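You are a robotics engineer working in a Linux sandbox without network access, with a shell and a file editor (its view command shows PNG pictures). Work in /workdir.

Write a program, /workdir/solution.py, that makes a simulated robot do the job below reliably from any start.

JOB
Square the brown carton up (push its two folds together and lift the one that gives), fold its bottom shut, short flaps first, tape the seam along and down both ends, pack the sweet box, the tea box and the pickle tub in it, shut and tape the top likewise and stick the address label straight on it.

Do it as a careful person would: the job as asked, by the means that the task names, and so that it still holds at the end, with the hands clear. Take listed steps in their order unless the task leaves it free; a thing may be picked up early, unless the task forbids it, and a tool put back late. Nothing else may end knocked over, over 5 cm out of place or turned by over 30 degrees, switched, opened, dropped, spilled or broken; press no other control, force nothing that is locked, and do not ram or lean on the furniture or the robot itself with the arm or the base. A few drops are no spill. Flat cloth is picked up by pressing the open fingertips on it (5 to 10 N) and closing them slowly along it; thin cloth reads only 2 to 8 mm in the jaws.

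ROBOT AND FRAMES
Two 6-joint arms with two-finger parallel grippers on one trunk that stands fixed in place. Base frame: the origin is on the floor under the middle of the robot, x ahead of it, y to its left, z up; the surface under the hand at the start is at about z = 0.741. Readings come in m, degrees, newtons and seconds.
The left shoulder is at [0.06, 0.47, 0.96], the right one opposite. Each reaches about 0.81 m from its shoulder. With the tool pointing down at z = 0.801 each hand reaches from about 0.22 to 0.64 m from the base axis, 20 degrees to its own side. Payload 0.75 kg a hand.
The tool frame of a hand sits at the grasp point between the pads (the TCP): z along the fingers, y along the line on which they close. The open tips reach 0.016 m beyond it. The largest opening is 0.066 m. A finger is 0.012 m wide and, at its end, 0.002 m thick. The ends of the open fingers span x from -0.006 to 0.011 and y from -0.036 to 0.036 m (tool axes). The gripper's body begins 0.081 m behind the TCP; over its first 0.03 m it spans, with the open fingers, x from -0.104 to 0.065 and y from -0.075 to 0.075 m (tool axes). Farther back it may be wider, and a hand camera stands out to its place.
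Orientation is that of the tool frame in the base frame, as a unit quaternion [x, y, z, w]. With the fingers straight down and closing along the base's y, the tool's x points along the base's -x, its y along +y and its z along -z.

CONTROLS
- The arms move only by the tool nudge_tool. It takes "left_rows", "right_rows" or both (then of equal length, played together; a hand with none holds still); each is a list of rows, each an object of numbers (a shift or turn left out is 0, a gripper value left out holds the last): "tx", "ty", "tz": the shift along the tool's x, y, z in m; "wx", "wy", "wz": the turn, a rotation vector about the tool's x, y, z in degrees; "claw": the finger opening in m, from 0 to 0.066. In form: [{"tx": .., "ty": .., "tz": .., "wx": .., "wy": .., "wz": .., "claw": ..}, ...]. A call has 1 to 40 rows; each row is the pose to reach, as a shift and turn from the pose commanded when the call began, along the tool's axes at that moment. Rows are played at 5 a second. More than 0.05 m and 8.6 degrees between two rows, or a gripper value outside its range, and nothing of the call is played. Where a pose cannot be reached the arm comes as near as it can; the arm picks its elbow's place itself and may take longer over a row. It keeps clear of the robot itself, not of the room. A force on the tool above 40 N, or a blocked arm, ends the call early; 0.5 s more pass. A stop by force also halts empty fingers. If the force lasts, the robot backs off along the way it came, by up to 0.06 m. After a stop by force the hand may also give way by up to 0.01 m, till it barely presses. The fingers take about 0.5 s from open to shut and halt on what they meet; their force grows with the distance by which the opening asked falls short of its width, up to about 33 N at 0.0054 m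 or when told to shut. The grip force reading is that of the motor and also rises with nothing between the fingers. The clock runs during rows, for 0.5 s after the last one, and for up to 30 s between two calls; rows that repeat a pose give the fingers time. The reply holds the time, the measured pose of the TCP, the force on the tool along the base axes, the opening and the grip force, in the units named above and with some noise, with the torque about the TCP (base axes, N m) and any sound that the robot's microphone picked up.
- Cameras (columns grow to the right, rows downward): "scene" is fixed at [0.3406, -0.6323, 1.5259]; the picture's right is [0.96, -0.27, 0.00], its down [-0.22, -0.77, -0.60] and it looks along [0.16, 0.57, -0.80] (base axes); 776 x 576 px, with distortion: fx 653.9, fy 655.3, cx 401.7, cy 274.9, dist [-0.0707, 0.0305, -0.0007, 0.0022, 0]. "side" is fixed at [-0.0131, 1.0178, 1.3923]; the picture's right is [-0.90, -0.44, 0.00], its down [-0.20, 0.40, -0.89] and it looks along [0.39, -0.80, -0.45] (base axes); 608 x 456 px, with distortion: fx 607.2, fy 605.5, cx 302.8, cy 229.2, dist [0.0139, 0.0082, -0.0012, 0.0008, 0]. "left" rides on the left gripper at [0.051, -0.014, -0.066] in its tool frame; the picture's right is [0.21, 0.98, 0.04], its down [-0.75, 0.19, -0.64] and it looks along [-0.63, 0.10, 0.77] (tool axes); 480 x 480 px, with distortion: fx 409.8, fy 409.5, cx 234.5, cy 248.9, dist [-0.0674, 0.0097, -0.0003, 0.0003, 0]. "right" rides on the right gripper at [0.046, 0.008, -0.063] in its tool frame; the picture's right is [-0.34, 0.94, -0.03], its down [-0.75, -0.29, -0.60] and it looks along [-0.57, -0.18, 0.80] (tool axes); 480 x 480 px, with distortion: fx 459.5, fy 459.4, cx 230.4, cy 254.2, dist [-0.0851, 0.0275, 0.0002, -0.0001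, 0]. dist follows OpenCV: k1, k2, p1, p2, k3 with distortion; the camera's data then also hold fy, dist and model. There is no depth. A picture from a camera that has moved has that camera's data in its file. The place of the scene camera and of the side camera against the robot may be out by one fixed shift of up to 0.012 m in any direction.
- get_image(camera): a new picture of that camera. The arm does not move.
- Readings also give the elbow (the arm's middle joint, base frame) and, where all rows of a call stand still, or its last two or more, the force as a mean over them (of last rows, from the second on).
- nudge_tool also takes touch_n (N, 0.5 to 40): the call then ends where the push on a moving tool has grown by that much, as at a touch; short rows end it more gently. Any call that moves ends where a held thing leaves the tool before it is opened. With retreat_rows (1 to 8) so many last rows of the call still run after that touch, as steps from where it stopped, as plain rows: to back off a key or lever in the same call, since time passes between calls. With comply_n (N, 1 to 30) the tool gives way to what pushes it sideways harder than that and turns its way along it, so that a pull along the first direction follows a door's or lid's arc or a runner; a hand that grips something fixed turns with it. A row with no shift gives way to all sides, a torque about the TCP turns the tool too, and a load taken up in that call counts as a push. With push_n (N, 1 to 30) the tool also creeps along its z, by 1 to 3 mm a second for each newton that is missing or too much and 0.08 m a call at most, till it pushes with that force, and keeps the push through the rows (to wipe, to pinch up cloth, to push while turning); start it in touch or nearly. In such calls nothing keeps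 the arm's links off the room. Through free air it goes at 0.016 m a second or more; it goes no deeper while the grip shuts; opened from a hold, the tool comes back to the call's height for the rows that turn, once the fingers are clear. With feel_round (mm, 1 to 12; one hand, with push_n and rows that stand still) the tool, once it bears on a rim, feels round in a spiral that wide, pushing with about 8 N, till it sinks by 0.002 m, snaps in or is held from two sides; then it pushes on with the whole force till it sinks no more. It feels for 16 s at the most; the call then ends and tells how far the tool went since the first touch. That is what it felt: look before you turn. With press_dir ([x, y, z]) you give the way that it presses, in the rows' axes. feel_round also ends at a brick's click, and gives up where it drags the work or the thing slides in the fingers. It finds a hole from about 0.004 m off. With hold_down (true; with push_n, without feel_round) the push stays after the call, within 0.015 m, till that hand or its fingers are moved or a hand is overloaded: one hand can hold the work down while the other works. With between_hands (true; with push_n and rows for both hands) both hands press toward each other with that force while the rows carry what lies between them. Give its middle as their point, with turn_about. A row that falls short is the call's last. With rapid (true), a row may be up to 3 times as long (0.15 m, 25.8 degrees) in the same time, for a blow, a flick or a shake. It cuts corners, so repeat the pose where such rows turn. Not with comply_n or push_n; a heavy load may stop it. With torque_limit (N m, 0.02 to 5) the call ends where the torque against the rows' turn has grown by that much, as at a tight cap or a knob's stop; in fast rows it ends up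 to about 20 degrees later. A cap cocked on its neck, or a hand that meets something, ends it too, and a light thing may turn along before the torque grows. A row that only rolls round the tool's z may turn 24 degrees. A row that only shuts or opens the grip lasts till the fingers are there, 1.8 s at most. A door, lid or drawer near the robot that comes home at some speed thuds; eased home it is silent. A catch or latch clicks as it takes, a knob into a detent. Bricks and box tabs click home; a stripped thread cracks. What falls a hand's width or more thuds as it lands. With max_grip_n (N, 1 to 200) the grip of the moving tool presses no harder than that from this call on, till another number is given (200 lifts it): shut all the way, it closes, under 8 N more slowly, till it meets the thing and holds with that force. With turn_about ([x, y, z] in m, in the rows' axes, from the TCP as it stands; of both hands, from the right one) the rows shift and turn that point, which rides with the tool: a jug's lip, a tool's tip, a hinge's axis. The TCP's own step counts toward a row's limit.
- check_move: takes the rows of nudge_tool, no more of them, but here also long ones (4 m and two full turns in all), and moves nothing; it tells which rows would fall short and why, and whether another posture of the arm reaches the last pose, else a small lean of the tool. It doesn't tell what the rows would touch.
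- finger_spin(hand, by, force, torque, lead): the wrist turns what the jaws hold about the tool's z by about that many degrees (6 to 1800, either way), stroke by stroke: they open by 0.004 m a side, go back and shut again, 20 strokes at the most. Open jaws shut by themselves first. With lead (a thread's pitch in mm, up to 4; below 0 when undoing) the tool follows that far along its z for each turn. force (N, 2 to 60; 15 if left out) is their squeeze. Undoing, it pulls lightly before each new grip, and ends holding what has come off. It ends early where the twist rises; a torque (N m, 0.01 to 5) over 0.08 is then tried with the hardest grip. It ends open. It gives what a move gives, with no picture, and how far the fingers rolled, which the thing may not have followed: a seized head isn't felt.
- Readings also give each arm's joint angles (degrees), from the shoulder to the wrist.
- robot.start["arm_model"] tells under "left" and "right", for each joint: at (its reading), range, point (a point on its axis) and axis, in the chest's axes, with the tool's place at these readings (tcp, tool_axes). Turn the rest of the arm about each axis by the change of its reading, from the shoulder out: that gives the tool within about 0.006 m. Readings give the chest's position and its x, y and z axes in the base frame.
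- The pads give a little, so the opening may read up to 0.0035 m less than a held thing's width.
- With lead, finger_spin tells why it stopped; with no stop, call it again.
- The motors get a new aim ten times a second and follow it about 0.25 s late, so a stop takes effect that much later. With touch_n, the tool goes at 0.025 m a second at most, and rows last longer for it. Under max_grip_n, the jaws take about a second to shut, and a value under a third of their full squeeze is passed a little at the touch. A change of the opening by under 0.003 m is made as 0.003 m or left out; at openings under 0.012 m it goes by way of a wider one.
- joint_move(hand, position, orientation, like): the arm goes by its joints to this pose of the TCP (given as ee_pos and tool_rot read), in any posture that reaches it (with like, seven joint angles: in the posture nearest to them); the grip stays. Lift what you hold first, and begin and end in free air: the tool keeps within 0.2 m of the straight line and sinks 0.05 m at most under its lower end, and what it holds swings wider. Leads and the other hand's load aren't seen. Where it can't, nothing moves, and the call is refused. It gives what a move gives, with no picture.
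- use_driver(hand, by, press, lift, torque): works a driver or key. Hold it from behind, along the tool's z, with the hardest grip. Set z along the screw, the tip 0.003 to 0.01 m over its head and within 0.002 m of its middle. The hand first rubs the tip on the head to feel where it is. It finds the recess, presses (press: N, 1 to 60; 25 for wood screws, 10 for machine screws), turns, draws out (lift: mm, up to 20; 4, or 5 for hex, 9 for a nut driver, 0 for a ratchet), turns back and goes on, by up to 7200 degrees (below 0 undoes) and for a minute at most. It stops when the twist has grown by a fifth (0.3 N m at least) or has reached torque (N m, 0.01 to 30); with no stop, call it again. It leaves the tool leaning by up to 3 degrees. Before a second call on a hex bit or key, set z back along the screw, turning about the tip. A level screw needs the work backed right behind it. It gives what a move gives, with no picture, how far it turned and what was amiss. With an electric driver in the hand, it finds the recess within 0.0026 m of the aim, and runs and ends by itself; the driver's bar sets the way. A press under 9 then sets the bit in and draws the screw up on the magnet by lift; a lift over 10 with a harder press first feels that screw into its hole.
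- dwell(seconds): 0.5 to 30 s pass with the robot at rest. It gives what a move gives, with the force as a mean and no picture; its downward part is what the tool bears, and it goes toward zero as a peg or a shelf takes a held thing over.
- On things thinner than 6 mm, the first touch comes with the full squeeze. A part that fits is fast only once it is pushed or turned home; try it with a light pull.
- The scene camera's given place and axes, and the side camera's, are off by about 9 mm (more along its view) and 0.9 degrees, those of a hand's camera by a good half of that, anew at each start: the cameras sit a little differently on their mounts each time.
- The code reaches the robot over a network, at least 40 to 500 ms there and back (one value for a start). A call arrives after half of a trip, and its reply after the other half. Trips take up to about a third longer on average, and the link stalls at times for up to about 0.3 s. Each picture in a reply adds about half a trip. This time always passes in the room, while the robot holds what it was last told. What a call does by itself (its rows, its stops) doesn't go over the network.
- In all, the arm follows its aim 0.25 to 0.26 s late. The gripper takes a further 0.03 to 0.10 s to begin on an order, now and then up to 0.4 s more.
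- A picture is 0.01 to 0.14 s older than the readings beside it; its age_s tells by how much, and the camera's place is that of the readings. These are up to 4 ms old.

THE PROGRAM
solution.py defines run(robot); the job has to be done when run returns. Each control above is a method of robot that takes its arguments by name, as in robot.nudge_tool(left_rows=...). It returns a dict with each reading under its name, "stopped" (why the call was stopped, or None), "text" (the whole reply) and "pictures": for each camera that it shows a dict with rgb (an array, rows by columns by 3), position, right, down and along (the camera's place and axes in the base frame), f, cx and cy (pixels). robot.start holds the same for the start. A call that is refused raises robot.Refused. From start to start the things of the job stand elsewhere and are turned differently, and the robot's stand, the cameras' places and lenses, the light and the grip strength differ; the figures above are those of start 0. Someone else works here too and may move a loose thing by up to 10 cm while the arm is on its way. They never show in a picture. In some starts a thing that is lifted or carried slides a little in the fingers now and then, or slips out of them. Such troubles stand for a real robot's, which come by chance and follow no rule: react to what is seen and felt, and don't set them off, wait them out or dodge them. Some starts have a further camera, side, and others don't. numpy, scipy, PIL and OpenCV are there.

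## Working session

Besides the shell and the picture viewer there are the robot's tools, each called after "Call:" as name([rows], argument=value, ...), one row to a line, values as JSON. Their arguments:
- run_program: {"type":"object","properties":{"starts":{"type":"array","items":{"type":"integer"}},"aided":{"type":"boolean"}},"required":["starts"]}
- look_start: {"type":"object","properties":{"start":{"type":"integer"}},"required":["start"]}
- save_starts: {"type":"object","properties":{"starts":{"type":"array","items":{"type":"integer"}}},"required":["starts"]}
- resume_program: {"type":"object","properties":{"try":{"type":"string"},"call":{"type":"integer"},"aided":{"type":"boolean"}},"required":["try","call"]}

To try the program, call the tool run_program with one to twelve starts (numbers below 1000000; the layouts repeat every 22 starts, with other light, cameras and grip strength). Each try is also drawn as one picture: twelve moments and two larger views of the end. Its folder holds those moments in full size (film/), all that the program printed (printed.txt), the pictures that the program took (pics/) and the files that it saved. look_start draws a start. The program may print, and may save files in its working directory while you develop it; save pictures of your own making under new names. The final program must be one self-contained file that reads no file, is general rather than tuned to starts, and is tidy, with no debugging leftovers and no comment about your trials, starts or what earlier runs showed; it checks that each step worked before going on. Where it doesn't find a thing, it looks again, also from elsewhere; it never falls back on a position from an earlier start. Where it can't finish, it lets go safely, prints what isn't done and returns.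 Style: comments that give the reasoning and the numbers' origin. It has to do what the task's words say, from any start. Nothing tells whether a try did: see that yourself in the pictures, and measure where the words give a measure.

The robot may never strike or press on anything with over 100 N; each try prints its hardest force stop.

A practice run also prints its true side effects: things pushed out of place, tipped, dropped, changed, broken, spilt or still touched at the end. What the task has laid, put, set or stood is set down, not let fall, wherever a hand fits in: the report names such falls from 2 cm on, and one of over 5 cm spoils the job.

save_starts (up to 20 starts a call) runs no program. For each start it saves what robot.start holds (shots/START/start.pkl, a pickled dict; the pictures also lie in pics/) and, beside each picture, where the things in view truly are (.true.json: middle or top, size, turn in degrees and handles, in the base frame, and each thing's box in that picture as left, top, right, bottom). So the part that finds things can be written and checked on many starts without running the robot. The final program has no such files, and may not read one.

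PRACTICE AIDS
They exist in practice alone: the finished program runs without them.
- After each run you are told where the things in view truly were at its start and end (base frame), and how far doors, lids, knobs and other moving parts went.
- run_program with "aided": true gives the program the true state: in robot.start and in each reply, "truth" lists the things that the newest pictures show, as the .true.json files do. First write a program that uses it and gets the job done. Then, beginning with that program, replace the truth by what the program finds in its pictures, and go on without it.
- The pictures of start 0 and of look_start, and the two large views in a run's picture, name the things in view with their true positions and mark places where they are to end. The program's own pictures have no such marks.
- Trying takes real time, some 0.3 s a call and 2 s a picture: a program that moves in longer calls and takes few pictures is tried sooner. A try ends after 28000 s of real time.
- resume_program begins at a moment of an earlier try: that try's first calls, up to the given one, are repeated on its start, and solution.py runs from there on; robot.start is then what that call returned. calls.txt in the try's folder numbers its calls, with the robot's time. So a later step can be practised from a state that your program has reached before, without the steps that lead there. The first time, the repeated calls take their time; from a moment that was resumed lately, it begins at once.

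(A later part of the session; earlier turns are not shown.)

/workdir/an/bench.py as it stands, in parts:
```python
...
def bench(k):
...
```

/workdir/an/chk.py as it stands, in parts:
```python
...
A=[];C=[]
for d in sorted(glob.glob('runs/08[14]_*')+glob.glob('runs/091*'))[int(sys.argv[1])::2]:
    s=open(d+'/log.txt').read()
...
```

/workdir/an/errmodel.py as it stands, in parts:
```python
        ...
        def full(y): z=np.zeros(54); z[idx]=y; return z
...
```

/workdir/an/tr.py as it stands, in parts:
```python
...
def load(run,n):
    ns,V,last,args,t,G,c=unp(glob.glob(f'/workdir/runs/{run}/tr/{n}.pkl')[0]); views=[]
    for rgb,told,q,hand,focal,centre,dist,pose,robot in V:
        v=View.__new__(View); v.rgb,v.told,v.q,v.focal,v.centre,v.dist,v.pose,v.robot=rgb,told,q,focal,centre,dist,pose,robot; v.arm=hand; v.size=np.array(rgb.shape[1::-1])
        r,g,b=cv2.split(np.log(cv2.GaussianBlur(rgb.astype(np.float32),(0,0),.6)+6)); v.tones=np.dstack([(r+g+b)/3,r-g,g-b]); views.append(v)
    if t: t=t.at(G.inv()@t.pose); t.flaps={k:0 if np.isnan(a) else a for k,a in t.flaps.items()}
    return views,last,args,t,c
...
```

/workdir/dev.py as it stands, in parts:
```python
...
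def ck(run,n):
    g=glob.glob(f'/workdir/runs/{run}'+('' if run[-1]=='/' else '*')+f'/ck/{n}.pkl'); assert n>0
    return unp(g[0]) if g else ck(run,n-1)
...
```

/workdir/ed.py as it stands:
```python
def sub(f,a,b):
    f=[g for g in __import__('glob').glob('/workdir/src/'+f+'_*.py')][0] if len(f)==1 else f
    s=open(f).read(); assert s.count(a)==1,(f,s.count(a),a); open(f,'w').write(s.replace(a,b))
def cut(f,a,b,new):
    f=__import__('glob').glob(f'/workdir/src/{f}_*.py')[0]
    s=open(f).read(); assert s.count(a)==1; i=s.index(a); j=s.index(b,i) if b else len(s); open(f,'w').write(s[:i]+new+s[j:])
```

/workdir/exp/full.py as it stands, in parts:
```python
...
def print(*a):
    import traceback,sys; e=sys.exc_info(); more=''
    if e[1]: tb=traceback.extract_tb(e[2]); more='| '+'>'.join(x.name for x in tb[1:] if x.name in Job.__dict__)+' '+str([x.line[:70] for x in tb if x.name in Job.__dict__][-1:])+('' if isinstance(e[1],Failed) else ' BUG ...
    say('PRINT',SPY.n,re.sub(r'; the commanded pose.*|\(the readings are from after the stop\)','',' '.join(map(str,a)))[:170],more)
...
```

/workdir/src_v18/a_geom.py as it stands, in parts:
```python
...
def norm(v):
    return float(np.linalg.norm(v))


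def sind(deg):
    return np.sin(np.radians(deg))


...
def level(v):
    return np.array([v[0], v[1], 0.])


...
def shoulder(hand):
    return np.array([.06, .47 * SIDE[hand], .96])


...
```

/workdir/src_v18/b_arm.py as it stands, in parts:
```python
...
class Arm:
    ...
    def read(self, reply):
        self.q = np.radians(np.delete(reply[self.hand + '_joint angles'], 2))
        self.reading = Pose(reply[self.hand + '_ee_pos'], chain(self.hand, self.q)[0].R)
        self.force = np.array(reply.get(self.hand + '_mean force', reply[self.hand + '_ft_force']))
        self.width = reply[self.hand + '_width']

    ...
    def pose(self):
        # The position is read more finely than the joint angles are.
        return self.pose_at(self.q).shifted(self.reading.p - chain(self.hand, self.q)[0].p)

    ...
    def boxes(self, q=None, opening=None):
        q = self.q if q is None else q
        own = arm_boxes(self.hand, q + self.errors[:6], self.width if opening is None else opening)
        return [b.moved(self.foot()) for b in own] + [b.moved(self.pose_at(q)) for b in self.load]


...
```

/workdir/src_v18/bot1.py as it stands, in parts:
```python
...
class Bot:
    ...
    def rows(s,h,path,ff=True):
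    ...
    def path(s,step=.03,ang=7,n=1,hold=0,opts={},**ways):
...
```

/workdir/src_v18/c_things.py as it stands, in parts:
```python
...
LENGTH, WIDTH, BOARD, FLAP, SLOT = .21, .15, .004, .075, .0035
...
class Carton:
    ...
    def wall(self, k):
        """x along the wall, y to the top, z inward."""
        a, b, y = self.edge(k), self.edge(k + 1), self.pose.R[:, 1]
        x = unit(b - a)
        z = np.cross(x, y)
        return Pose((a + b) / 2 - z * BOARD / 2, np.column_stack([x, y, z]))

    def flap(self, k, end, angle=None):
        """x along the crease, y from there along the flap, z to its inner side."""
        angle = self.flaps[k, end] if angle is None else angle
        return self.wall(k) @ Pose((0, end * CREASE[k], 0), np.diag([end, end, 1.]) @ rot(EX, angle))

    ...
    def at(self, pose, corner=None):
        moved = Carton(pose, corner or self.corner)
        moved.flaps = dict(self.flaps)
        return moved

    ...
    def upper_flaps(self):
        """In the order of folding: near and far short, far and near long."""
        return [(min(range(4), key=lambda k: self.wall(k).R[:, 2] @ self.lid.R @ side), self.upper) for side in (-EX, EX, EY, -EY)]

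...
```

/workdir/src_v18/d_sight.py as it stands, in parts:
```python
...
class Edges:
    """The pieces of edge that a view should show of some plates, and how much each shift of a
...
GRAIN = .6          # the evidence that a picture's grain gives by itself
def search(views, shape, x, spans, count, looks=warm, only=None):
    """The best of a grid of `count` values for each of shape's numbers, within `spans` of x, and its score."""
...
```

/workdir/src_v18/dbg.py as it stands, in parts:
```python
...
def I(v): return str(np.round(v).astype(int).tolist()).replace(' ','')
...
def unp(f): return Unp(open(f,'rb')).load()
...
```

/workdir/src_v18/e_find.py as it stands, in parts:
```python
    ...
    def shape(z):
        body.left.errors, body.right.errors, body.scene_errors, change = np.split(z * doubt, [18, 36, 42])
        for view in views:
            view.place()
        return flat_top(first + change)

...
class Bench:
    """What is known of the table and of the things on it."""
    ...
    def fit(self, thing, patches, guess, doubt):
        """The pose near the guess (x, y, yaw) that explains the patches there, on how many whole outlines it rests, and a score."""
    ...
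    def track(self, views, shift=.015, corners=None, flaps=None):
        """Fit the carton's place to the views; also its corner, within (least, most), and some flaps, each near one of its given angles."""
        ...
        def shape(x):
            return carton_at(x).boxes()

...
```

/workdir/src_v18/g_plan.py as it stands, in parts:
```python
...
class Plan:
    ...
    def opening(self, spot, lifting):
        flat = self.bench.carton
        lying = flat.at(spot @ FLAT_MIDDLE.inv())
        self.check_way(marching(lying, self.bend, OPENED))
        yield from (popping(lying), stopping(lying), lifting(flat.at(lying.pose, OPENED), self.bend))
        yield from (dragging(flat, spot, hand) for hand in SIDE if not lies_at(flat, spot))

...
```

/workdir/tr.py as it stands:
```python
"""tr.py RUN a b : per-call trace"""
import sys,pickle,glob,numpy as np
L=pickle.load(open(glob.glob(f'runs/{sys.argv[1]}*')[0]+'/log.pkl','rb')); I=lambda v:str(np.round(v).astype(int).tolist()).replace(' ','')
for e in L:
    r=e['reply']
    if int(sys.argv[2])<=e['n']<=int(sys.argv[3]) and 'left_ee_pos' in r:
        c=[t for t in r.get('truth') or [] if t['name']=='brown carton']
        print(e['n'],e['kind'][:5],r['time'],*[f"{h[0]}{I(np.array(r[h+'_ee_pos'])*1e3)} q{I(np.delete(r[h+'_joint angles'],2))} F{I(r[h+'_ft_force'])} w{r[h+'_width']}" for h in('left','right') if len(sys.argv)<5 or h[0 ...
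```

View /workdir/v/a.png

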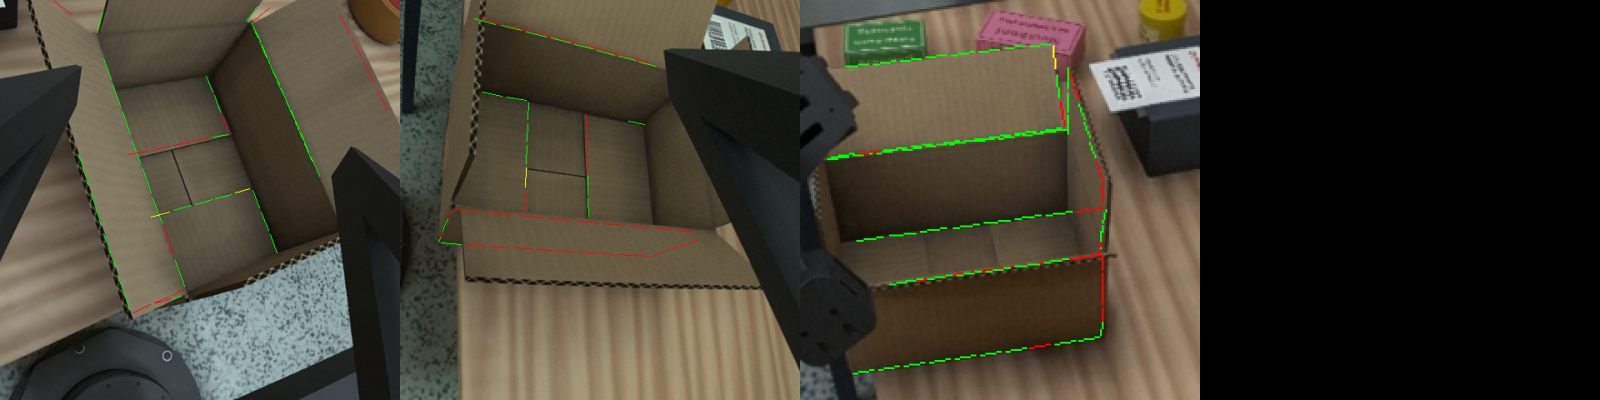

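View /workdir/v/b.png

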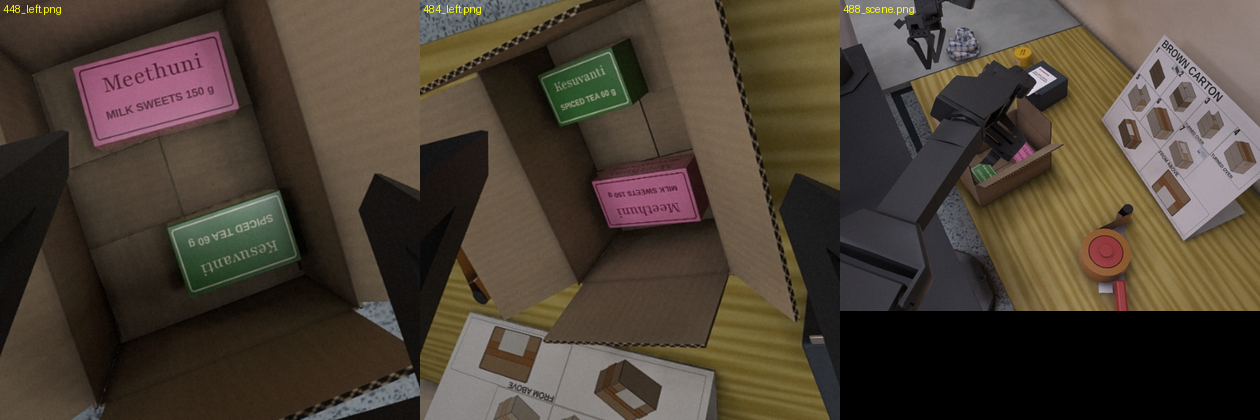

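```bash
cd /workdir && sed -n 1,262p src/d_sight.py
```

```text
# ======================================================================== seeing

def told_pose(picture):
    return Pose(picture['position'], axes_zx(picture['along'], np.array(picture['right'])))


# Assumed until a camera's cast is known. It errs toward blue, since under too yellow a guess card would not count as card.
FIRST_CAST = np.array([0, -.08, -.08])


class View:
    """A picture, with the camera that took it. The camera's true pose follows the calibration as that improves."""

    def __init__(self, picture, body, arm=None):
        self.rgb, self.body, self.arm = picture['rgb'], body, arm
        self.told, self.q = told_pose(picture), arm and arm.q
        self.focal = np.array([picture['f'], picture.get('fy', picture['f'])])
        self.centre, self.dist = np.array([picture['cx'], picture['cy']]), picture.get('dist', np.zeros(5))
        self.size = np.array(self.rgb.shape[1::-1])
        # Logarithms: brightness, red against green, green against blue. Shade changes only the first.
        r, g, b = cv2.split(np.log(cv2.GaussianBlur(self.rgb.astype(np.float32), (0, 0), .6) + 6))
        self.tones = np.dstack([(r + g + b) / 3, r - g, g - b])
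        # Of its own arm, a hand's camera sees the fingers and what they carry.
        self.robot = Solids(TRUNK + [b for a in body.arms for b in a.boxes()[len(BODY) * (a is arm):]])
        self.place()

    def place(self):
        errors = self.arm.errors[12:] if self.arm else self.body.scene_errors
        self.pose = self.told @ Pose(errors[:3], from_vec(errors[3:]))
        if self.arm:
            self.pose = self.arm.pose_at(self.q) @ chain(self.arm.hand, self.q)[0].inv() @ self.pose

    def pixels(self, points):
        """Where the points appear. Those far outside the picture are put just outside it."""
        local = (points - self.pose.p) @ self.pose.R
        x, y = (np.clip(local[..., k] / np.maximum(local[..., 2], 1e-4), -1, 1) for k in (0, 1))
        k1, k2, p1, p2, _ = self.dist
        r = x * x + y * y
        scale = 1 + r * (k1 + r * k2) + 2 * (p1 * y + p2 * x)
        return np.stack([x * scale + p2 * r, y * scale + p1 * r], -1) * self.focal + self.centre

    def ground(self, pixels, height):
        """The points at that height which appear at the pixels."""
        flat = cv2.undistortPoints(((pixels - self.centre) / self.focal).reshape(-1, 1, 2), np.eye(3), np.array(self.dist))
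        rays = np.column_stack([flat[:, 0], np.ones(len(flat))]) @ self.pose.R.T
        return self.pose.p + rays * ((height - self.pose.p[2]) / np.minimum(rays[:, 2:], -.05))

    @property
    def cast(self):
        return np.float32(self.body.casts.get(self.arm, FIRST_CAST))

    def tones_at(self, pixels):
        flat = pixels.reshape(len(pixels), -1, 2).astype(np.float32)
        tones = cv2.remap(self.tones, flat, None, cv2.INTER_LINEAR, borderMode=cv2.BORDER_CONSTANT, borderValue=(np.nan,) * 3)
        return tones.reshape(*pixels.shape[:-1], 3) - self.cast

    def sees(self, points, boxes=(), margin=.003):
        """Whether each point lies in the picture, hidden neither by the robot nor by the boxes."""
        at = self.pixels(points)
        seen = ((at > 4) & (at < self.size - 5)).all(1) & ~self.robot.hide(self.pose.p, points, margin)
        return seen & ~Solids(boxes).hide(self.pose.p, points, -.0003) if len(boxes) else seen


def warm(tones):
    """Card, tape and wood, as against the robot, the floor and paper."""
    return (tones[..., 1] + tones[..., 2] > .18) & (tones[..., 1] > -.15) & (tones[..., 2] > .02)


def pale(tones):
    return (np.abs(tones[..., 1:]).max(-1) < .22) & (tones[..., 0] > 4.4)


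@lru_cache(maxsize=None)
def rim(half_x, half_y):
    """A rectangle's edges in pieces of about 2 cm, each as its start, its end and a point 1 mm inside."""
    corners = np.array([(1, 1, 0), (-1, 1, 0), (-1, -1, 0), (1, -1, 0)]) * [half_x, half_y, 0]
    pieces = []
    for a, b in zip(corners, np.roll(corners, -1, 0)):
        n = max(1, round(norm(b - a) / .022))
        pieces += [a + np.outer(k + np.array([.1, .9, .5]), b - a) / n + np.outer([0, 0, .001], np.cross(UP, unit(b - a)))
                   for k in range(n)]
    return np.array(pieces)


class Edges:
    """The pieces of edge that a view should show of some plates, and how much each shift of a
    piece across itself, by up to `reach` pixels, looks like the end of an even face."""

    def __init__(self, view, plates, reach, looks=warm, only=None):
        self.view, self.reach = view, reach
        local, index = [np.zeros((0, 3, 3))], []
        for k in range(len(plates)) if only is None else only:
            facing = unit(view.pose.p - plates[k].pose.p) @ plates[k].pose.R[:, 2]
            if abs(facing) > .12:
                local.append(rim(*plates[k].half[:2].round(4)) + UP * np.sign(facing) * plates[k].half[2])
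                index += [k] * len(local[-1])
        self.local, self.index = np.concatenate(local), np.array(index, int)
        if index:
            start, end, inside = self.points(plates).transpose(1, 0, 2)
            # Where the face runs on into the next plate, as over an unbent crease, there is no edge to see.
            seen = view.sees(inside, plates) & (np.abs(Solids(plates).distance(2.5 * (start + end) - 4 * inside)) > .0005)
            self.local, self.index = self.local[seen], self.index[seen]
        start, end, inside = view.pixels(self.points(plates)).transpose(1, 0, 2)
        self.middle, normal = (start + end) / 2, (end - start)[:, ::-1] * [1, -1]
        normal *= np.sign(((self.middle - inside) * normal).sum(1, keepdims=True))
        self.normal = normal / (np.linalg.norm(normal, axis=1, keepdims=True) + 1e-9)
        self.evidence = np.zeros((0, 2 * reach + 1), np.float32)
        if len(start):
            along = start[:, None] + np.linspace(0, 1, 7)[:, None] * (end - start)[:, None]
            profile = view.tones_at(along[:, :, None] + np.arange(-reach - 7, reach + 2)[:, None] * self.normal[:, None, None]).mean(1)
            at = {k: profile[:, 7 + k:8 + k + 2 * reach] for k in range(-7, 2)}
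            step, uneven = (np.linalg.norm(d * [1, 3, 2], axis=2)
                            for d in (at[1] - at[-1], (at[-2] + at[-3]) / 2 - (at[-5] + at[-6] + at[-7]) / 3))
            # Asking for an even inside passes over the wood's grain and the far side of the board's cut edge.
            self.evidence = np.nan_to_num(np.log1p(step / .03) * np.exp(-(uneven / (.06 + .2 * step)) ** 2)
                                          * looks(at[-3])).astype(np.float32)

    def points(self, plates):
        R, p = np.array([b.pose.R for b in plates]), np.array([b.pose.p for b in plates])
        return self.local @ R[self.index].transpose(0, 2, 1) + p[self.index, None]

    def shifts(self, plates):
        return ((self.view.pixels(self.points(plates)[:, :2]).mean(1) - self.middle) * self.normal).sum(1)

    def match(self):
        """Each piece's best shift, to a fraction of a pixel, and a weight for it."""
        k = np.clip(self.evidence.argmax(1), 1, 2 * self.reach - 1)
        a, b, c = (self.evidence[np.arange(len(k)), k + d] for d in (-1, 0, 1))
        self.found = k - self.reach + np.clip(.5 * (a - c) / np.minimum(a - 2 * b + c, -1e-6), -.5, .5)
        self.weight = np.clip(b - GRAIN, 0, 1) * (b >= a) * (b >= c)
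        return self

    def misses(self, plates):
        return (self.shifts(plates) - self.found) * self.weight

    def hits(self, plates):
        return (self.weight > .25) & (np.abs(self.shifts(plates) - self.found) < 1.3)

    def share(self, plates):
        return self.hits(plates).sum() / (len(self.found) + 8)


GRAIN = .6          # the evidence that a picture's grain gives by itself


def search(views, shape, x, spans, count, looks=warm, only=None):
    """The best of a grid of `count` values for each of shape's numbers, within `spans` of x, and its score."""
    x, spans = np.array(x, float), np.array(spans, float)
    steps = np.diag(spans)[spans > 0]
    grid = np.array(list(itertools.product(np.linspace(-1, 1, count), repeat=len(steps))), np.float32)
    scores = -1e-3 * (grid ** 2).sum(1)
    for view in views:
        edges = Edges(view, shape(x), 1, looks, only)
        if len(edges.index):
            slopes = np.array([edges.shifts(shape(x + .1 * step)) * 10 for step in steps], np.float32)
            edges = Edges(view, shape(x), int(min(np.abs(slopes).sum(0).max(), 110)) + 1, looks, only)
            slack = int(np.median(np.linalg.norm(slopes, axis=0)) / (count - 1) + 1.5)
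            evidence = np.maximum(cv2.dilate(edges.evidence, np.ones((1, 2 * slack + 1))), GRAIN) - GRAIN
            shifts = np.clip((grid @ slopes + edges.reach + .5).astype(int), 0, 2 * edges.reach)
            scores += np.minimum(evidence, 1.5)[np.arange(len(evidence)), shifts].sum(1)
    return x + grid[scores.argmax()] @ steps, float(scores.max())


def scan(views, shape, seeds, spans, looks=warm):
    """The best place among those within `spans` of any seed."""
    def best(places, spans, keep):
        return sorted((search(views, shape, x, spans, 9, looks) for x in places), key=lambda found: -found[1])[:keep]

    return best([x for x, _ in best(seeds, spans, 8)], .35 * np.array(spans), 1)[0][0]


def around(x, spans, counts):
    """A grid of seeds about x, so spaced that their spans overlap a little."""
    return x + 1.8 * np.array(spans) * list(itertools.product(*(np.arange(n) - (n - 1) / 2 for n in counts)))


def polish(views, shape, x, spans, looks=warm, only=None, reaches=(7, 4, 2)):
    """Fit shape's numbers to the nearest edges. Gives them, the share of the pieces that were found, and the pieces."""
    x, spans = np.array(x, float), np.array(spans, float)
    steps = np.diag(spans)[spans > 0]
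    for reach in reaches:
        plates = shape(x)
        edges = [Edges(view, plates, reach, looks, only).match() for view in views]

        def misses(change):
            moved = shape(x + change @ steps)
            return np.concatenate([e.misses(moved) for e in edges] + [change * 2])

        x = x + least_squares(misses, np.zeros(len(steps)), loss='cauchy', f_scale=reach / 3, max_nfev=8).x @ steps
    plates = shape(x)
    found = np.concatenate([e.hits(plates) for e in edges])
    return x, float(found.sum() / (len(found) + 8)), edges


BEARINGS = np.array([heading(a)[:2] for a in range(0, 360, 12)])


def fit_outline(sightings, corners, faint, x, doubt, blinds):
    """Fit x so that corners(x) fill the convex outline of the pixels in each (view, pixels).

    The thing may be larger where its first `faint` corners lie, and where the picture's border, the robot or
    one of the boxes `blinds` may cut the outline. Gives x, and for each outline its usual miss (m) and its uncut share.
    """
    x, doubt, measures = np.array(x, float), np.array(doubt), []
    first = corners(x)
    for view, pixels in sightings:
        reach = pixels @ BEARINGS.T
        beyond = view.ground(pixels[reach.argmax(0)] + 3 * BEARINGS, first[:, 2].mean())
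        measures.append((view, reach.max(0) + .5, view.sees(beyond, blinds), norm(first.mean(0) - view.pose.p) / view.focal[0]))

    def misses(change):
        points, parts = corners(x + change * doubt), []
        for view, reach, whole, _ in measures:
            over = view.pixels(points) @ BEARINGS.T - reach
            parts.append(np.minimum(over.max(0), 0) + whole * (.9 * np.maximum(over[faint:].max(0), 0) + .1 * np.maximum(over.max(0), 0)))
        return np.concatenate(parts + [3 * change])

    change = np.zeros(len(x))
    for scale in (10, 1.5):
        change = least_squares(misses, change, bounds=(-3, 3), loss='cauchy' if scale < 2 else 'soft_l1', f_scale=scale, max_nfev=25).x
    whole = np.array([m[2] for m in measures])
    metres = np.abs(misses(change)[:-len(x)]).reshape(whole.shape) * [m[3:] for m in measures]
    return x + change * doubt, (np.minimum(metres, .006).sum(1) + .004) / ((metres > 0).sum(1) + 1), whole.mean(1)


CARD_TONE = np.array([0, .19, .27])         # the carton's colour against white paper


class Sight:
    """Takes pictures, and picks out colours in them."""

    def __init__(self, body):
        self.body = body
        self.wood = 0.          # the yellowest that the table gets
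        self.mounts = {arm: arm.reading.inv() @ told_pose(body.reply['pictures'][arm.hand]) for arm in body.arms}

    def picture(self, arm=None):
        name = arm.hand if arm else 'scene'
        if arm:
            # A picture is older than its readings, so the arm has to have stood still for a moment.
            self.body.wait(.5)
        return View(self.body.robot.get_image(camera=name)['pictures'][name], self.body, arm)

    def overview(self):
        """A list with a picture by the scene camera, if that could be calibrated."""
        return [self.picture()] if None in self.body.casts else []

    def look(self, arm, target, distance, swerve=0., dip=60., roll=None):
        """A picture of `target` by the hand's camera, as nearly as the arm can from the given side.

        swerve: how far the view's heading departs from that of the arm; roll: 180 has the camera under the hand.
        """
        body, side, options = self.body, SIDE[arm.hand], []
        rolls = [(abs(d) * 5e-5, roll + d) for d in (0, -20, 20)] if roll is not None else [(0, r) for r in range(45, 360, 45)]
        for turn, lower, (cost, r) in itertools.product((0, -15, 15, -30, 30), (0, 8, 16, 24, 32, -8), rolls):
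            along = heading(azimuth(target - shoulder(arm.hand)) + side * (swerve + turn))
            along = along * cosd(dip - lower) - UP * sind(dip - lower)
            # The fingers fill the picture's lower corners, so the target is put above its middle.
            R = axes_zx(along, np.cross(along, UP)) @ rot(UP, side * r) @ rot(EX, -6)
            options.append((cost + abs(turn) * 1e-4 + abs(lower) * 1.5e-4, [Pose(target - along * distance, R) @ self.mounts[arm].inv()]))
```

```bash
cd /workdir && cat an/retrack.py; sed -n 1,20p an/tr.py; cat dev.py py; ls -d runs/*/tr | cut -d_ -f1 | uniq -c; grep -n "def flap_box" -A12 src/c_things.py; grep -n "def flap(" -A10 src/c_things.py; df -h . | tail -1
```

```text
"""redo the tracker calls of runs with/without the cast"""
import dev
from dev import *
exec(open('an/tr.py').read().split('def draw')[0].split('from dev import *')[1])
class B: things={}
SH=[]; _p=dev.polish
def pol(*a,**k):
    r=_p(*a,**k); SH.append(r[1]); return r
dev.polish=pol
for run in sys.argv[1:]:
    J=unp(f'runs/{run}/ck_s2.pkl')[2]; casts={(k.hand if k else None):v for k,v in (getattr(J.body,'casts',None) or J.bench.sight.casts).items()}
    res={0:[],1:[]}
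    for n in sorted(int(os.path.basename(f)[:-4]) for f in glob.glob(f'runs/{run}/tr/*.pkl')):
        views,last,args,t,c=load(run,n)
        if not t or args[0]>.031: continue
        for mode in (0,1):
            body=B(); body.casts=casts if mode else {k:np.zeros(3) for k in ('left','right',None)}
            for v in views: v.body=body
            b=Bench.__new__(Bench); b.body=body; b.carton=last; SH.clear(); c=b.track(views,*args)
            res[mode].append((max(SH),norm((c.middle-t.middle)[:2])*1e3 if c else np.nan,abs(wrap(azimuth(c.pose.R[:,0])-azimuth(t.pose.R[:,0]),180)) if c else np.nan))
    print(run,*[' | share min %.2f med %.2f fails %d err mean %.1f max %.1f yaw max %.1f'%(a[:,0].min(),np.median(a[:,0]),np.isnan(a[:,1]).sum(),np.nanmean(a[:,1]),np.nanmax(a[:,1]),np.nanmax(a[:,2])) for a in map(np.array,res.values())],flush=True)
"""./py an/tr.py RUN N.. : tracker calls, fitted (red) and true (green)"""
from dev import *
def load(run,n):
    ns,V,last,args,t,G,c=unp(glob.glob(f'/workdir/runs/{run}/tr/{n}.pkl')[0]); views=[]
    for rgb,told,q,hand,focal,centre,dist,pose,robot in V:
        v=View.__new__(View); v.rgb,v.told,v.q,v.focal,v.centre,v.dist,v.pose,v.robot=rgb,told,q,focal,centre,dist,pose,robot; v.arm=hand; v.size=np.array(rgb.shape[1::-1])
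        r,g,b=cv2.split(np.log(cv2.GaussianBlur(rgb.astype(np.float32),(0,0),.6)+6)); v.tones=np.dstack([(r+g+b)/3,r-g,g-b]); views.append(v)
    if t: t=t.at(G.inv()@t.pose); t.flaps={k:0 if np.isnan(a) else a for k,a in t.flaps.items()}
    return views,last,args,t,c
def draw(v,cs,crop=True):
    im=cv2.resize(v.rgb,None,fx=2,fy=2); P=[]
    for c,col in cs:
        if c is None: continue
        B=c.boxes()
        for b in B:
            pts=np.concatenate([b.pose@(np.linspace(p,q,25)*b.half) for p,q in(((-1,-1,-1),(1,-1,-1)),((1,-1,-1),(1,1,-1)),((1,1,-1),(-1,1,-1)),((-1,1,-1),(-1,-1,-1)))]); P.append(v.pixels(pts)*2)
            if col:
                for x,y in v.pixels(pts[v.sees(pts,B)])*2+.5: cv2.circle(im,(int(x),int(y)),1,col,-1)
    P=np.concatenate(P); lo=np.maximum(P.min(0)-40,0).astype(int); hi=(P.max(0)+40).astype(int)
    return im[lo[1]:hi[1],lo[0]:hi[0]] if crop else im
"""from dev import * : loads the sources into this namespace (offline analysis)"""
import sys,glob,os
_src=''.join(open(f).read() for f in sorted(glob.glob('/workdir/src/[a-z]_*.py'))+['/workdir/src/dbg.py'])
_cwd=os.getcwd(); os.makedirs('/tmp/mock',exist_ok=True); os.chdir('/tmp/mock'); exec(compile(_src,'src','exec')); os.chdir(_cwd)
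def ck(run,n):
    g=glob.glob(f'/workdir/runs/{run}'+('' if run[-1]=='/' else '*')+f'/ck/{n}.pkl'); assert n>0
    return unp(g[0]) if g else ck(run,n-1)
def runlog(run): return pickle.load(open(glob.glob(f'/workdir/runs/{run}'+('' if run[-1]=='/' else '*')+'/log.pkl')[0],'rb'))
say=print
import json
def truth(n):
    T={}
    for f in glob.glob(f'/workdir/shots/{n}/pics/*.true.json'):
        for t in json.load(open(f))['things']: T[t['name']]=t
    return T
def shot(n): return pickle.load(open(f'/workdir/shots/{n}/start.pkl','rb'))
LAY=pickle.load(open('/workdir/an/lay.pkl','rb'))
class Rb:
    def __init__(s,start): s.start=start
def views_of(run,upto=10**9):
    """body and the Views of a run"""
    L=runlog(run); b=Body(Rb(L[0]['reply'])); V=[]
    for e in L[1:upto]:
        if e['kind']=='get_image':
            (c,p),=e['reply']['pictures'].items(); v=View(p,b,getattr(b,c,None)); v.n=e['n']; v.truth={t['name']:t for t in e['reply'].get('truth') or []}; V.append(v)
        else: b.note(e['reply'])
    return b,V
def shot_view(n):
    s=shot(n); b=Body(Rb(s)); return b,View(s['pictures']['scene'],b)
def mont(ims,cols,w,name='/workdir/v/a.png'):
    ims=[cv2.resize(i,(w,int(w*i.shape[0]/i.shape[1])),interpolation=cv2.INTER_AREA) for i in ims]; h=max(i.shape[0] for i in ims)
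    ims=[np.pad(i,((0,h-i.shape[0]),(0,0),(0,0))) for i in ims]; ims+=[ims[0]*0]*(-len(ims)%cols)
    cv2.imwrite(name,np.vstack([np.hstack(ims[i:i+cols]) for i in range(0,len(ims),cols)])[...,::-1])
np.set_printoptions(precision=2,suppress=True,linewidth=200)
def job_view(run,n,L=None):
    """the Job as it was before picture n, and that picture's View"""
    L=L or {e['n']:e for e in runlog(run)}; m=n
    while not glob.glob(f'/workdir/runs/{run}'+('' if run[-1]=='/' else '*')+f'/ck/{m}.pkl'):
        m-=1; assert m>0
    job=ck(run,m)[2]; (c,p),=L[n]['reply']['pictures'].items(); v=View(p,job.body,getattr(job.body,c,None)); v.truth={t['name']:t for t in L[n]['reply'].get('truth') or []}
    return job,v
#!/bin/sh
PYTHONPATH=/workdir:$PYTHONPATH exec python3 "$@"
      1 runs/053
      1 runs/054
      1 runs/055
      1 runs/056
      1 runs/057
      1 runs/058
      5 runs/060
      4 runs/067
      1 runs/068
      7 runs/069
      7 runs/070
      8 runs/072
      8 runs/073
      6 runs/076
     10 runs/077
      1 runs/079
     12 runs/080
     12 runs/081
     12 runs/084
      2 runs/086
     10 runs/091
     12 runs/092
      3 runs/094
47:    def flap_box(self, k, end, angle=None):
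48-        return Box(self.flap(k, end, angle), (SLOT - SPAN[k] / 2, SPAN[k] / 2 - SLOT), (0, FLAP), (-BOARD / 2, BOARD / 2))
49-
50-    def boxes(self, without=()):
51-        return ([self.wall_box(k) for k in range(4) if k not in without]
52-                + [self.flap_box(*key) for key in self.flaps if key not in without])
53-
54-    def at(self, pose, corner=None):
55-        moved = Carton(pose, corner or self.corner)
56-        moved.flaps = dict(self.flaps)
57-        return moved
58-
59-    @property
39:    def flap(self, k, end, angle=None):
40-        """x along the crease, y from there along the flap, z to its inner side."""
41-        angle = self.flaps[k, end] if angle is None else angle
42-        return self.wall(k) @ Pose((0, end * CREASE[k], 0), np.diag([end, end, 1.]) @ rot(EX, angle))
43-
44-    def wall_box(self, k):
45-        return Box(self.wall(k), (-SPAN[k] / 2, SPAN[k] / 2), (-CREASE[k], CREASE[k]), (-BOARD / 2, BOARD / 2))
46-
47-    def flap_box(self, k, end, angle=None):
48-        return Box(self.flap(k, end, angle), (SLOT - SPAN[k] / 2, SPAN[k] / 2 - SLOT), (0, FLAP), (-BOARD / 2, BOARD / 2))
49-
/dev/vda        252G   36G   46G  44% /
```

```bash
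cd /workdir && cat > an/flapprof.py <<'EOF'
import dev
from dev import *
exec(open('an/tr.py').read().split('def draw')[0].split('from dev import *')[1])
class B: things={}
out=[]; A=np.arange(-60,70,2.)
for d in sorted(glob.glob('runs/08[14]_*')+glob.glob('runs/09[124]_*'))[int(sys.argv[1])::2]:
    run=d[5:]
    try: J=unp(f'runs/{run}/ck_s2.pkl')[2]
    except Exception: continue
    body=B(); body.casts={(k.hand if k else None):v for k,v in (getattr(J.body,'casts',None) or J.bench.sight.casts).items()}
    for n in sorted(int(os.path.basename(f)[:-4]) for f in glob.glob(f'runs/{run}/tr/*.pkl')):
        views,last,args,t,c=load(run,n)
        if not t or not c or not args[2]: continue
        raw=unp(f'runs/{run}/tr/{n}.pkl')[4]
        for v in views: v.body=body
        tr={key:raw.flaps[(min(range(4),key=lambda k:t.wall(k).R[:,2]@-c.wall(key[0]).R[:,2]),t.upper)] for key in args[2]}
        for key in args[2]:
            if not tr[key]<66: continue
            k=4+list(c.flaps).index(key); P=[]
            for a in A:
                e=c.at(c.pose); e.flaps.update({q:v[0] for q,v in args[2].items()}); e.flaps[key]=a; pl=e.boxes(); rows=[]
                for v in views:
                    E=Edges(v,pl,3 if v.arm else 1,only=[k]); crease=(E.local[:,:2,1]<-pl[k].half[1]+.001).all(1)
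                    rows.append(np.c_[E.evidence.max(1),crease,np.full(len(crease),bool(v.arm))])
                P.append(np.concatenate(rows))
            out.append((run,n,c.upper_flaps.index(key),list(args[2][key]),c.flaps[key],tr[key],P))
pickle.dump(out,open(f'/tmp/fp{sys.argv[1]}.pkl','wb'))
EOF
(./py an/flapprof.py 0 & ./py an/flapprof.py 1; wait); cat > an/flapeval.py <<'EOF'
import pickle,numpy as np
D=pickle.load(open('/tmp/fp0.pkl','rb'))+pickle.load(open('/tmp/fp1.pkl','rb')); A=np.arange(-60,70,2.)
print(len(D),'online wrong',[(d[0],d[1],d[2],round(d[4]),round(d[5])) for d in D if abs(d[4]-d[5])>10 and '305' not in d[0]])
D=[d for d in D if len(d[3])>1]
for crease in (1,0):
  for pen in (0,.2,.4,.6,.8):
    for ws in (1,.5):
        M=[]
        for run,n,k,ang,est,tr,P in D:
            s=np.array([((np.clip(p[:,0]-.6,0,1.5)-pen)*np.maximum(crease,1-p[:,1])*np.maximum(ws,p[:,2])).sum() for p in P])
            ok=np.abs(A[:,None]-np.array(ang)).min(1)<=9; near=np.abs(A-tr)<=10
            if (ok&near).any() and (ok&~near).any(): M.append(s[ok&near].max()-s[ok&~near].max())
        M=np.array(M); print(crease,pen,ws,len(M),[(M<t).sum() for t in(-8,-4,-2,0,2,4)],np.median(M).round(1))
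EOF
./py an/flapeval.py
```

```text
836 online wrong [('084_start114', 498, 3, -36, -46), ('091_start204', 501, 3, -34, -44), ('091_start204', 520, 3, -23, -44), ('091_start204', 542, 3, -24, -44), ('091_start204', 770, 3, 39, -44), ('091_start204', 969, 3, 41, -44)]
1 0 1 364 [np.int64(0), np.int64(2), np.int64(2), np.int64(4), np.int64(7), np.int64(14)] 13.1
1 0 0.5 364 [np.int64(0), np.int64(1), np.int64(1), np.int64(3), np.int64(4), np.int64(10)] 12.6
1 0.2 1 364 [np.int64(0), np.int64(0), np.int64(1), np.int64(2), np.int64(5), np.int64(8)] 13.8
1 0.2 0.5 364 [np.int64(0), np.int64(0), np.int64(1), np.int64(1), np.int64(3), np.int64(6)] 13.0
1 0.4 1 364 [np.int64(0), np.int64(0), np.int64(1), np.int64(2), np.int64(4), np.int64(6)] 13.9
1 0.4 0.5 364 [np.int64(0), np.int64(0), np.int64(1), np.int64(2), np.int64(2), np.int64(5)] 12.9
1 0.6 1 364 [np.int64(0), np.int64(1), np.int64(2), np.int64(2), np.int64(5), np.int64(7)] 13.3
1 0.6 0.5 364 [np.int64(0), np.int64(1), np.int64(2), np.int64(2), np.int64(2), np.int64(5)] 12.2
1 0.8 1 364 [np.int64(0), np.int64(2), np.int64(2), np.int64(2), np.int64(5), np.int64(17)] 11.7
1 0.8 0.5 364 [np.int64(0), np.int64(2), np.int64(2), np.int64(2), np.int64(9), np.int64(16)] 10.7
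0 0 1 364 [np.int64(0), np.int64(0), np.int64(0), np.int64(1), np.int64(4), np.int64(8)] 13.7
0 0 0.5 364 [np.int64(0), np.int64(0), np.int64(0), np.int64(0), np.int64(3), np.int64(9)] 13.1
0 0.2 1 364 [np.int64(0), np.int64(0), np.int64(0), np.int64(0), np.int64(2), np.int64(7)] 13.8
0 0.2 0.5 364 [np.int64(0), np.int64(0), np.int64(0), np.int64(0), np.int64(3), np.int64(7)] 13.0
0 0.4 1 364 [np.int64(0), np.int64(0), np.int64(0), np.int64(0), np.int64(2), np.int64(5)] 13.3
0 0.4 0.5 364 [np.int64(0), np.int64(0), np.int64(0), np.int64(0), np.int64(2), np.int64(8)] 12.4
0 0.6 1 364 [np.int64(0), np.int64(0), np.int64(0), np.int64(1), np.int64(2), np.int64(4)] 12.4
0 0.6 0.5 364 [np.int64(0), np.int64(0), np.int64(0), np.int64(1), np.int64(2), np.int64(10)] 11.1
0 0.8 1 364 [np.int64(0), np.int64(0), np.int64(0), np.int64(2), np.int64(4), np.int64(21)] 11.1
0 0.8 0.5 364 [np.int64(0), np.int64(0), np.int64(0), np.int64(2), np.int64(7), np.int64(24)] 9.9
```

```bash
cd /workdir && cat > e_tmp.py <<'EOF'
from ed import sub, cut
sub('d','''def scan(views, shape, seeds''','''def flap_score(views, plates, k):
    """How well the views bear out the angle of plate k, a flap. Its crease tells nothing of that, and a missing edge counts against it."""
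    edges = [Edges(view, plates, 3 if view.arm else 1, only=[k]) for view in views]
    evidence = np.concatenate([e.evidence.max(1)[e.local[:, :2, 1].max(1) > .001 - plates[k].half[1]] for e in edges])
    return (np.clip(evidence - GRAIN, 0, 1.5) - .3).sum()


def scan(views, shape, seeds''')
sub('e','''                swing = np.eye(len(x))[5 + k]
                found = [search(views, shape, x + swing * (angle - angles[0]), 9 * swing, 11, only=[unsure[k]]) for angle in angles]
                # A flap that is seen edge on gives no evidence, so the first angle holds unless another is clearly better.
                x = max(found, key=lambda fit: fit[1] + 8 * (fit is found[0]))[0]
''','''                swing, turns = np.eye(len(x))[5 + k], np.add.outer(angles, np.arange(-8, 9, 2) - angles[0]).ravel()
                # A flap that is seen edge on gives no evidence, so the first angle holds unless another is clearly better.
                x = x + swing * max(turns, key=lambda turn: flap_score(views, shape(x + swing * turn), unsure[k]) - min(.3 * abs(turn), 5))
''')
EOF
./py e_tmp.py; cat > an/retrack2.py <<'EOF'
"""redo the tracker calls with flaps; print the wrong ones"""
import dev
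from dev import *
exec(open('an/tr.py').read().split('def draw')[0].split('from dev import *')[1])
class B: things={}
R=[]
for d in sorted(sum((glob.glob('runs/'+a) for a in sys.argv[2:]),[]))[int(sys.argv[1])::2]:
    run=d[5:]
    try: J=unp(f'runs/{run}/ck_s2.pkl')[2]
    except Exception: continue
    body=B(); body.casts={(k.hand if k else None):v for k,v in (getattr(J.body,'casts',None) or J.bench.sight.casts).items()}
    for n in sorted(int(os.path.basename(f)[:-4]) for f in glob.glob(f'runs/{run}/tr/*.pkl')):
        views,last,args,t,c0=load(run,n)
        if not t or not args[2] or args[0]>.031: continue
        raw=unp(f'runs/{run}/tr/{n}.pkl')[4]
        for v in views: v.body=body
        b=Bench.__new__(Bench); b.body=body; b.carton=last; t0=time.time(); c=b.track(views,*args); dt=time.time()-t0
        if not c or not c0:
            if c or c0: print(run,n,'old',bool(c0),'new',bool(c))
            continue
        tr=np.array([raw.flaps[(min(range(4),key=lambda k:t.wall(k).R[:,2]@-c.wall(key[0]).R[:,2]),t.upper)] for key in args[2]])
        e=[np.nan_to_num(np.abs([q.flaps[k] for k in args[2]]-tr)).max() for q in(c0,c)]; p=[norm((q.middle-t.middle)[:2])*1e3 for q in(c0,c)]
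        R.append(e+p+[dt])
        if max(e)>8 or p[1]>p[0]+2: print(run,n,I(np.nan_to_num(tr,nan=999)),'prior',I([v[0] for v in args[2].values()]),'old',I([c0.flaps[k] for k in args[2]]),'new',I([c.flaps[k] for k in args[2]]),I(p),flush=True)
print(len(R),np.mean(R,0),np.max(R,0))
EOF
(./py an/retrack2.py 0 '08[14]_*' '09[124]_*' > /tmp/r0 & ./py an/retrack2.py 1 '08[14]_*' '09[124]_*' >/tmp/r1; wait); cat /tmp/r0 /tmp/r1 | grep -v "start305 [45]"; grep -c "start305 [45].*new .-[45].,-[45]" /tmp/r0 /tmp/r1; grep -c "start305 [45]" /tmp/r0 /tmp/r1
```

```text
081_start52 563 [49,52,87,88] prior [-45,48,48,48] old [51,51,56,84] new [51,51,88,84] [1,1]
081_start52 570 [88,87,52,49] prior [84,56,51,51] old [84,52,55,49] new [84,54,55,49] [4,4]
081_start76 200 [53] prior [50] old [61] new [55] [2,2]
091_start159 465 [999,-52] prior [-44,-54] old [-40,-60] new [-40,-60] [2,2]
211 [2.15 1.91 1.68 1.64 0.59] [34.85 32.94  6.57  6.54  4.58]
081_start64 512 [49,52,87,87] prior [-46,48,48,48] old [50,55,89,34] new [49,57,88,81] [2,1]
081_start64 519 [87,87,52,49] prior [34,89,55,50] old [43,89,56,49] new [35,89,56,49] [2,2]
081_start90 209 [-4,-1] prior [-9,1] old [-13,7] new [-13,7] [1,1]
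081_start90 461 old False new True
084_start114 498 [999,-46] prior [-46,-47] old [-47,-36] new [-47,-49] [1,1]
084_start87 501 [999,-45] prior [-45,-46] old [-45,-36] new [-45,-44] [0,0]
091_start153 557 [999,-44] prior [-43,-44] old [-41,-48] new [-44,-33] [3,1]
091_start204 501 [0,-1,-45,-44] prior [0,0,-46,-45] old [3,-4,-45,-34] new [3,-4,-45,-34] [3,3]
091_start204 520 [999,-44] prior [-45,-34] old [-46,-23] new [-46,-32] [1,1]
091_start204 542 [-44] prior [-23] old [-24] new [-24] [2,2]
091_start204 770 [-44,51,86,88] prior [48,48,48,48] old [39,52,89,45] new [-44,52,88,86] [4,1]
091_start204 969 [-44,51,86,88] prior [48,48,48,48] old [41,51,28,45] new [-44,53,87,85] [3,1]
092_start204 509 [0,-1,-45,-45] prior [0,0,-46,-45] old [3,-4,-45,-35] new [3,-5,-45,-45] [3,3]
094_start305 373 [-45,-44] prior [-45,-45] old [-45,-16] new [-45,-45] [1,1]
094_start305 389 [-48,-47] prior [-45,-45] old [-48,-16] new [-48,-48] [1,1]
239 [5.12 2.08 1.71 1.66 0.74] [85.2  51.92  5.37  5.35  7.97]
/tmp/r0:0
/tmp/r1:13
/tmp/r0:0
/tmp/r1:13
```

```bash
cd /workdir && cat > an/drag2.py <<'EOF'
from dev import *
for d in sorted(sum((glob.glob('runs/'+a) for a in sys.argv[1:]),[])):
    try: L=[e for e in pickle.load(open(d+'/log.pkl','rb')) if e['kind']=='nudge_tool' and 'left_rows' in e['kw'] and 'right_rows' in e['kw']]
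    except Exception: continue
    if len(L)<2 or L[0]['reply']['left_width']>.01: continue
    n=L[0]['n']; A=ck(d[5:]+'/',n-1)[2]; B=ck(d[5:]+'/',n)[2]; s=''
    for h in('right','left'):
        a,b=getattr(A,h),getattr(B,h); z=a.aim.p[2]-.03-WIDTH*sind(2)
        s+=f' | {h[0]} r={norm(level(b.pose.p-shoulder(h)))*1e3:.0f} dip {np.degrees(np.arcsin(-b.pose.R[2,2])):.0f} aim {(b.aim.p[2]-z)*1e3:.1f} at {(b.pose.p[2]-z)*1e3:.1f} F {b.force[2]:.0f}'
    t=re.search(r'-- opening.*?track #\d+ \S+ \S+ share \S+ (moved \S+ \S+)',open(d+'/log.txt').read(),re.S)
    print(d[5:],s,t[1])
EOF
./py an/drag2.py '09[24]_*' | sort -k4
```

```text
092_start218  | r r=276 dip 80 aim -4.7 at 1.5 F 27 | l r=670 dip 62 aim -29.9 at 2.3 F 19 moved [-3,-5,0] 1
094_start306  | r r=277 dip 80 aim -4.7 at 3.6 F 30 | l r=671 dip 62 aim -30.0 at 5.0 F 22 moved [1,10,0] 1
092_start213  | r r=330 dip 80 aim -6.8 at 2.9 F 26 | l r=609 dip 79 aim -23.1 at 4.7 F 19 moved [-1,-2,-1] -0
092_start219  | r r=330 dip 80 aim -6.9 at 2.4 F 28 | l r=616 dip 80 aim -24.2 at 2.6 F 18 moved [-7,-7,0] 2
092_start153  | r r=331 dip 79 aim -6.9 at 4.0 F 28 | l r=615 dip 80 aim -24.1 at 1.3 F 19 moved [-6,-5,0] 1
092_start216  | r r=370 dip 80 aim -8.4 at 2.3 F 24 | l r=597 dip 79 aim -22.3 at 3.6 F 17 moved [2,-3,1] 0
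094_start304  | r r=371 dip 80 aim -8.4 at 2.1 F 25 | l r=597 dip 79 aim -22.4 at 2.5 F 18 moved [3,-4,0] 1
092_start214  | r r=400 dip 80 aim -10.3 at 2.5 F 24 | l r=624 dip 80 aim -24.9 at 2.6 F 18 moved [1,-1,0] 2
092_start220  | r r=427 dip 79 aim -11.5 at 3.9 F 25 | l r=585 dip 80 aim -21.5 at 1.4 F 18 moved [-2,1,0] 1
092_start215  | r r=438 dip 79 aim -11.8 at 2.7 F 18 | l r=599 dip 80 aim -22.5 at -0.6 F 15 moved [-4,-3,0] 1
092_start212  | r r=513 dip 79 aim -16.5 at 4.1 F 21 | l r=604 dip 80 aim -22.9 at 0.6 F 16 moved [7,-5,1] -1
092_start204  | r r=534 dip 79 aim -17.9 at 3.4 F 18 | l r=674 dip 61 aim -29.4 at 3.0 F 16 moved [6,-3,0] -1
094_start305  | r r=549 dip 80 aim -18.9 at 3.9 F 20 | l r=585 dip 79 aim -21.5 at 1.1 F 16 moved [10,3,0] 0
092_start217  | r r=549 dip 80 aim -19.0 at 3.9 F 21 | l r=591 dip 79 aim -21.7 at 1.8 F 15 moved [5,3,0] -0
```

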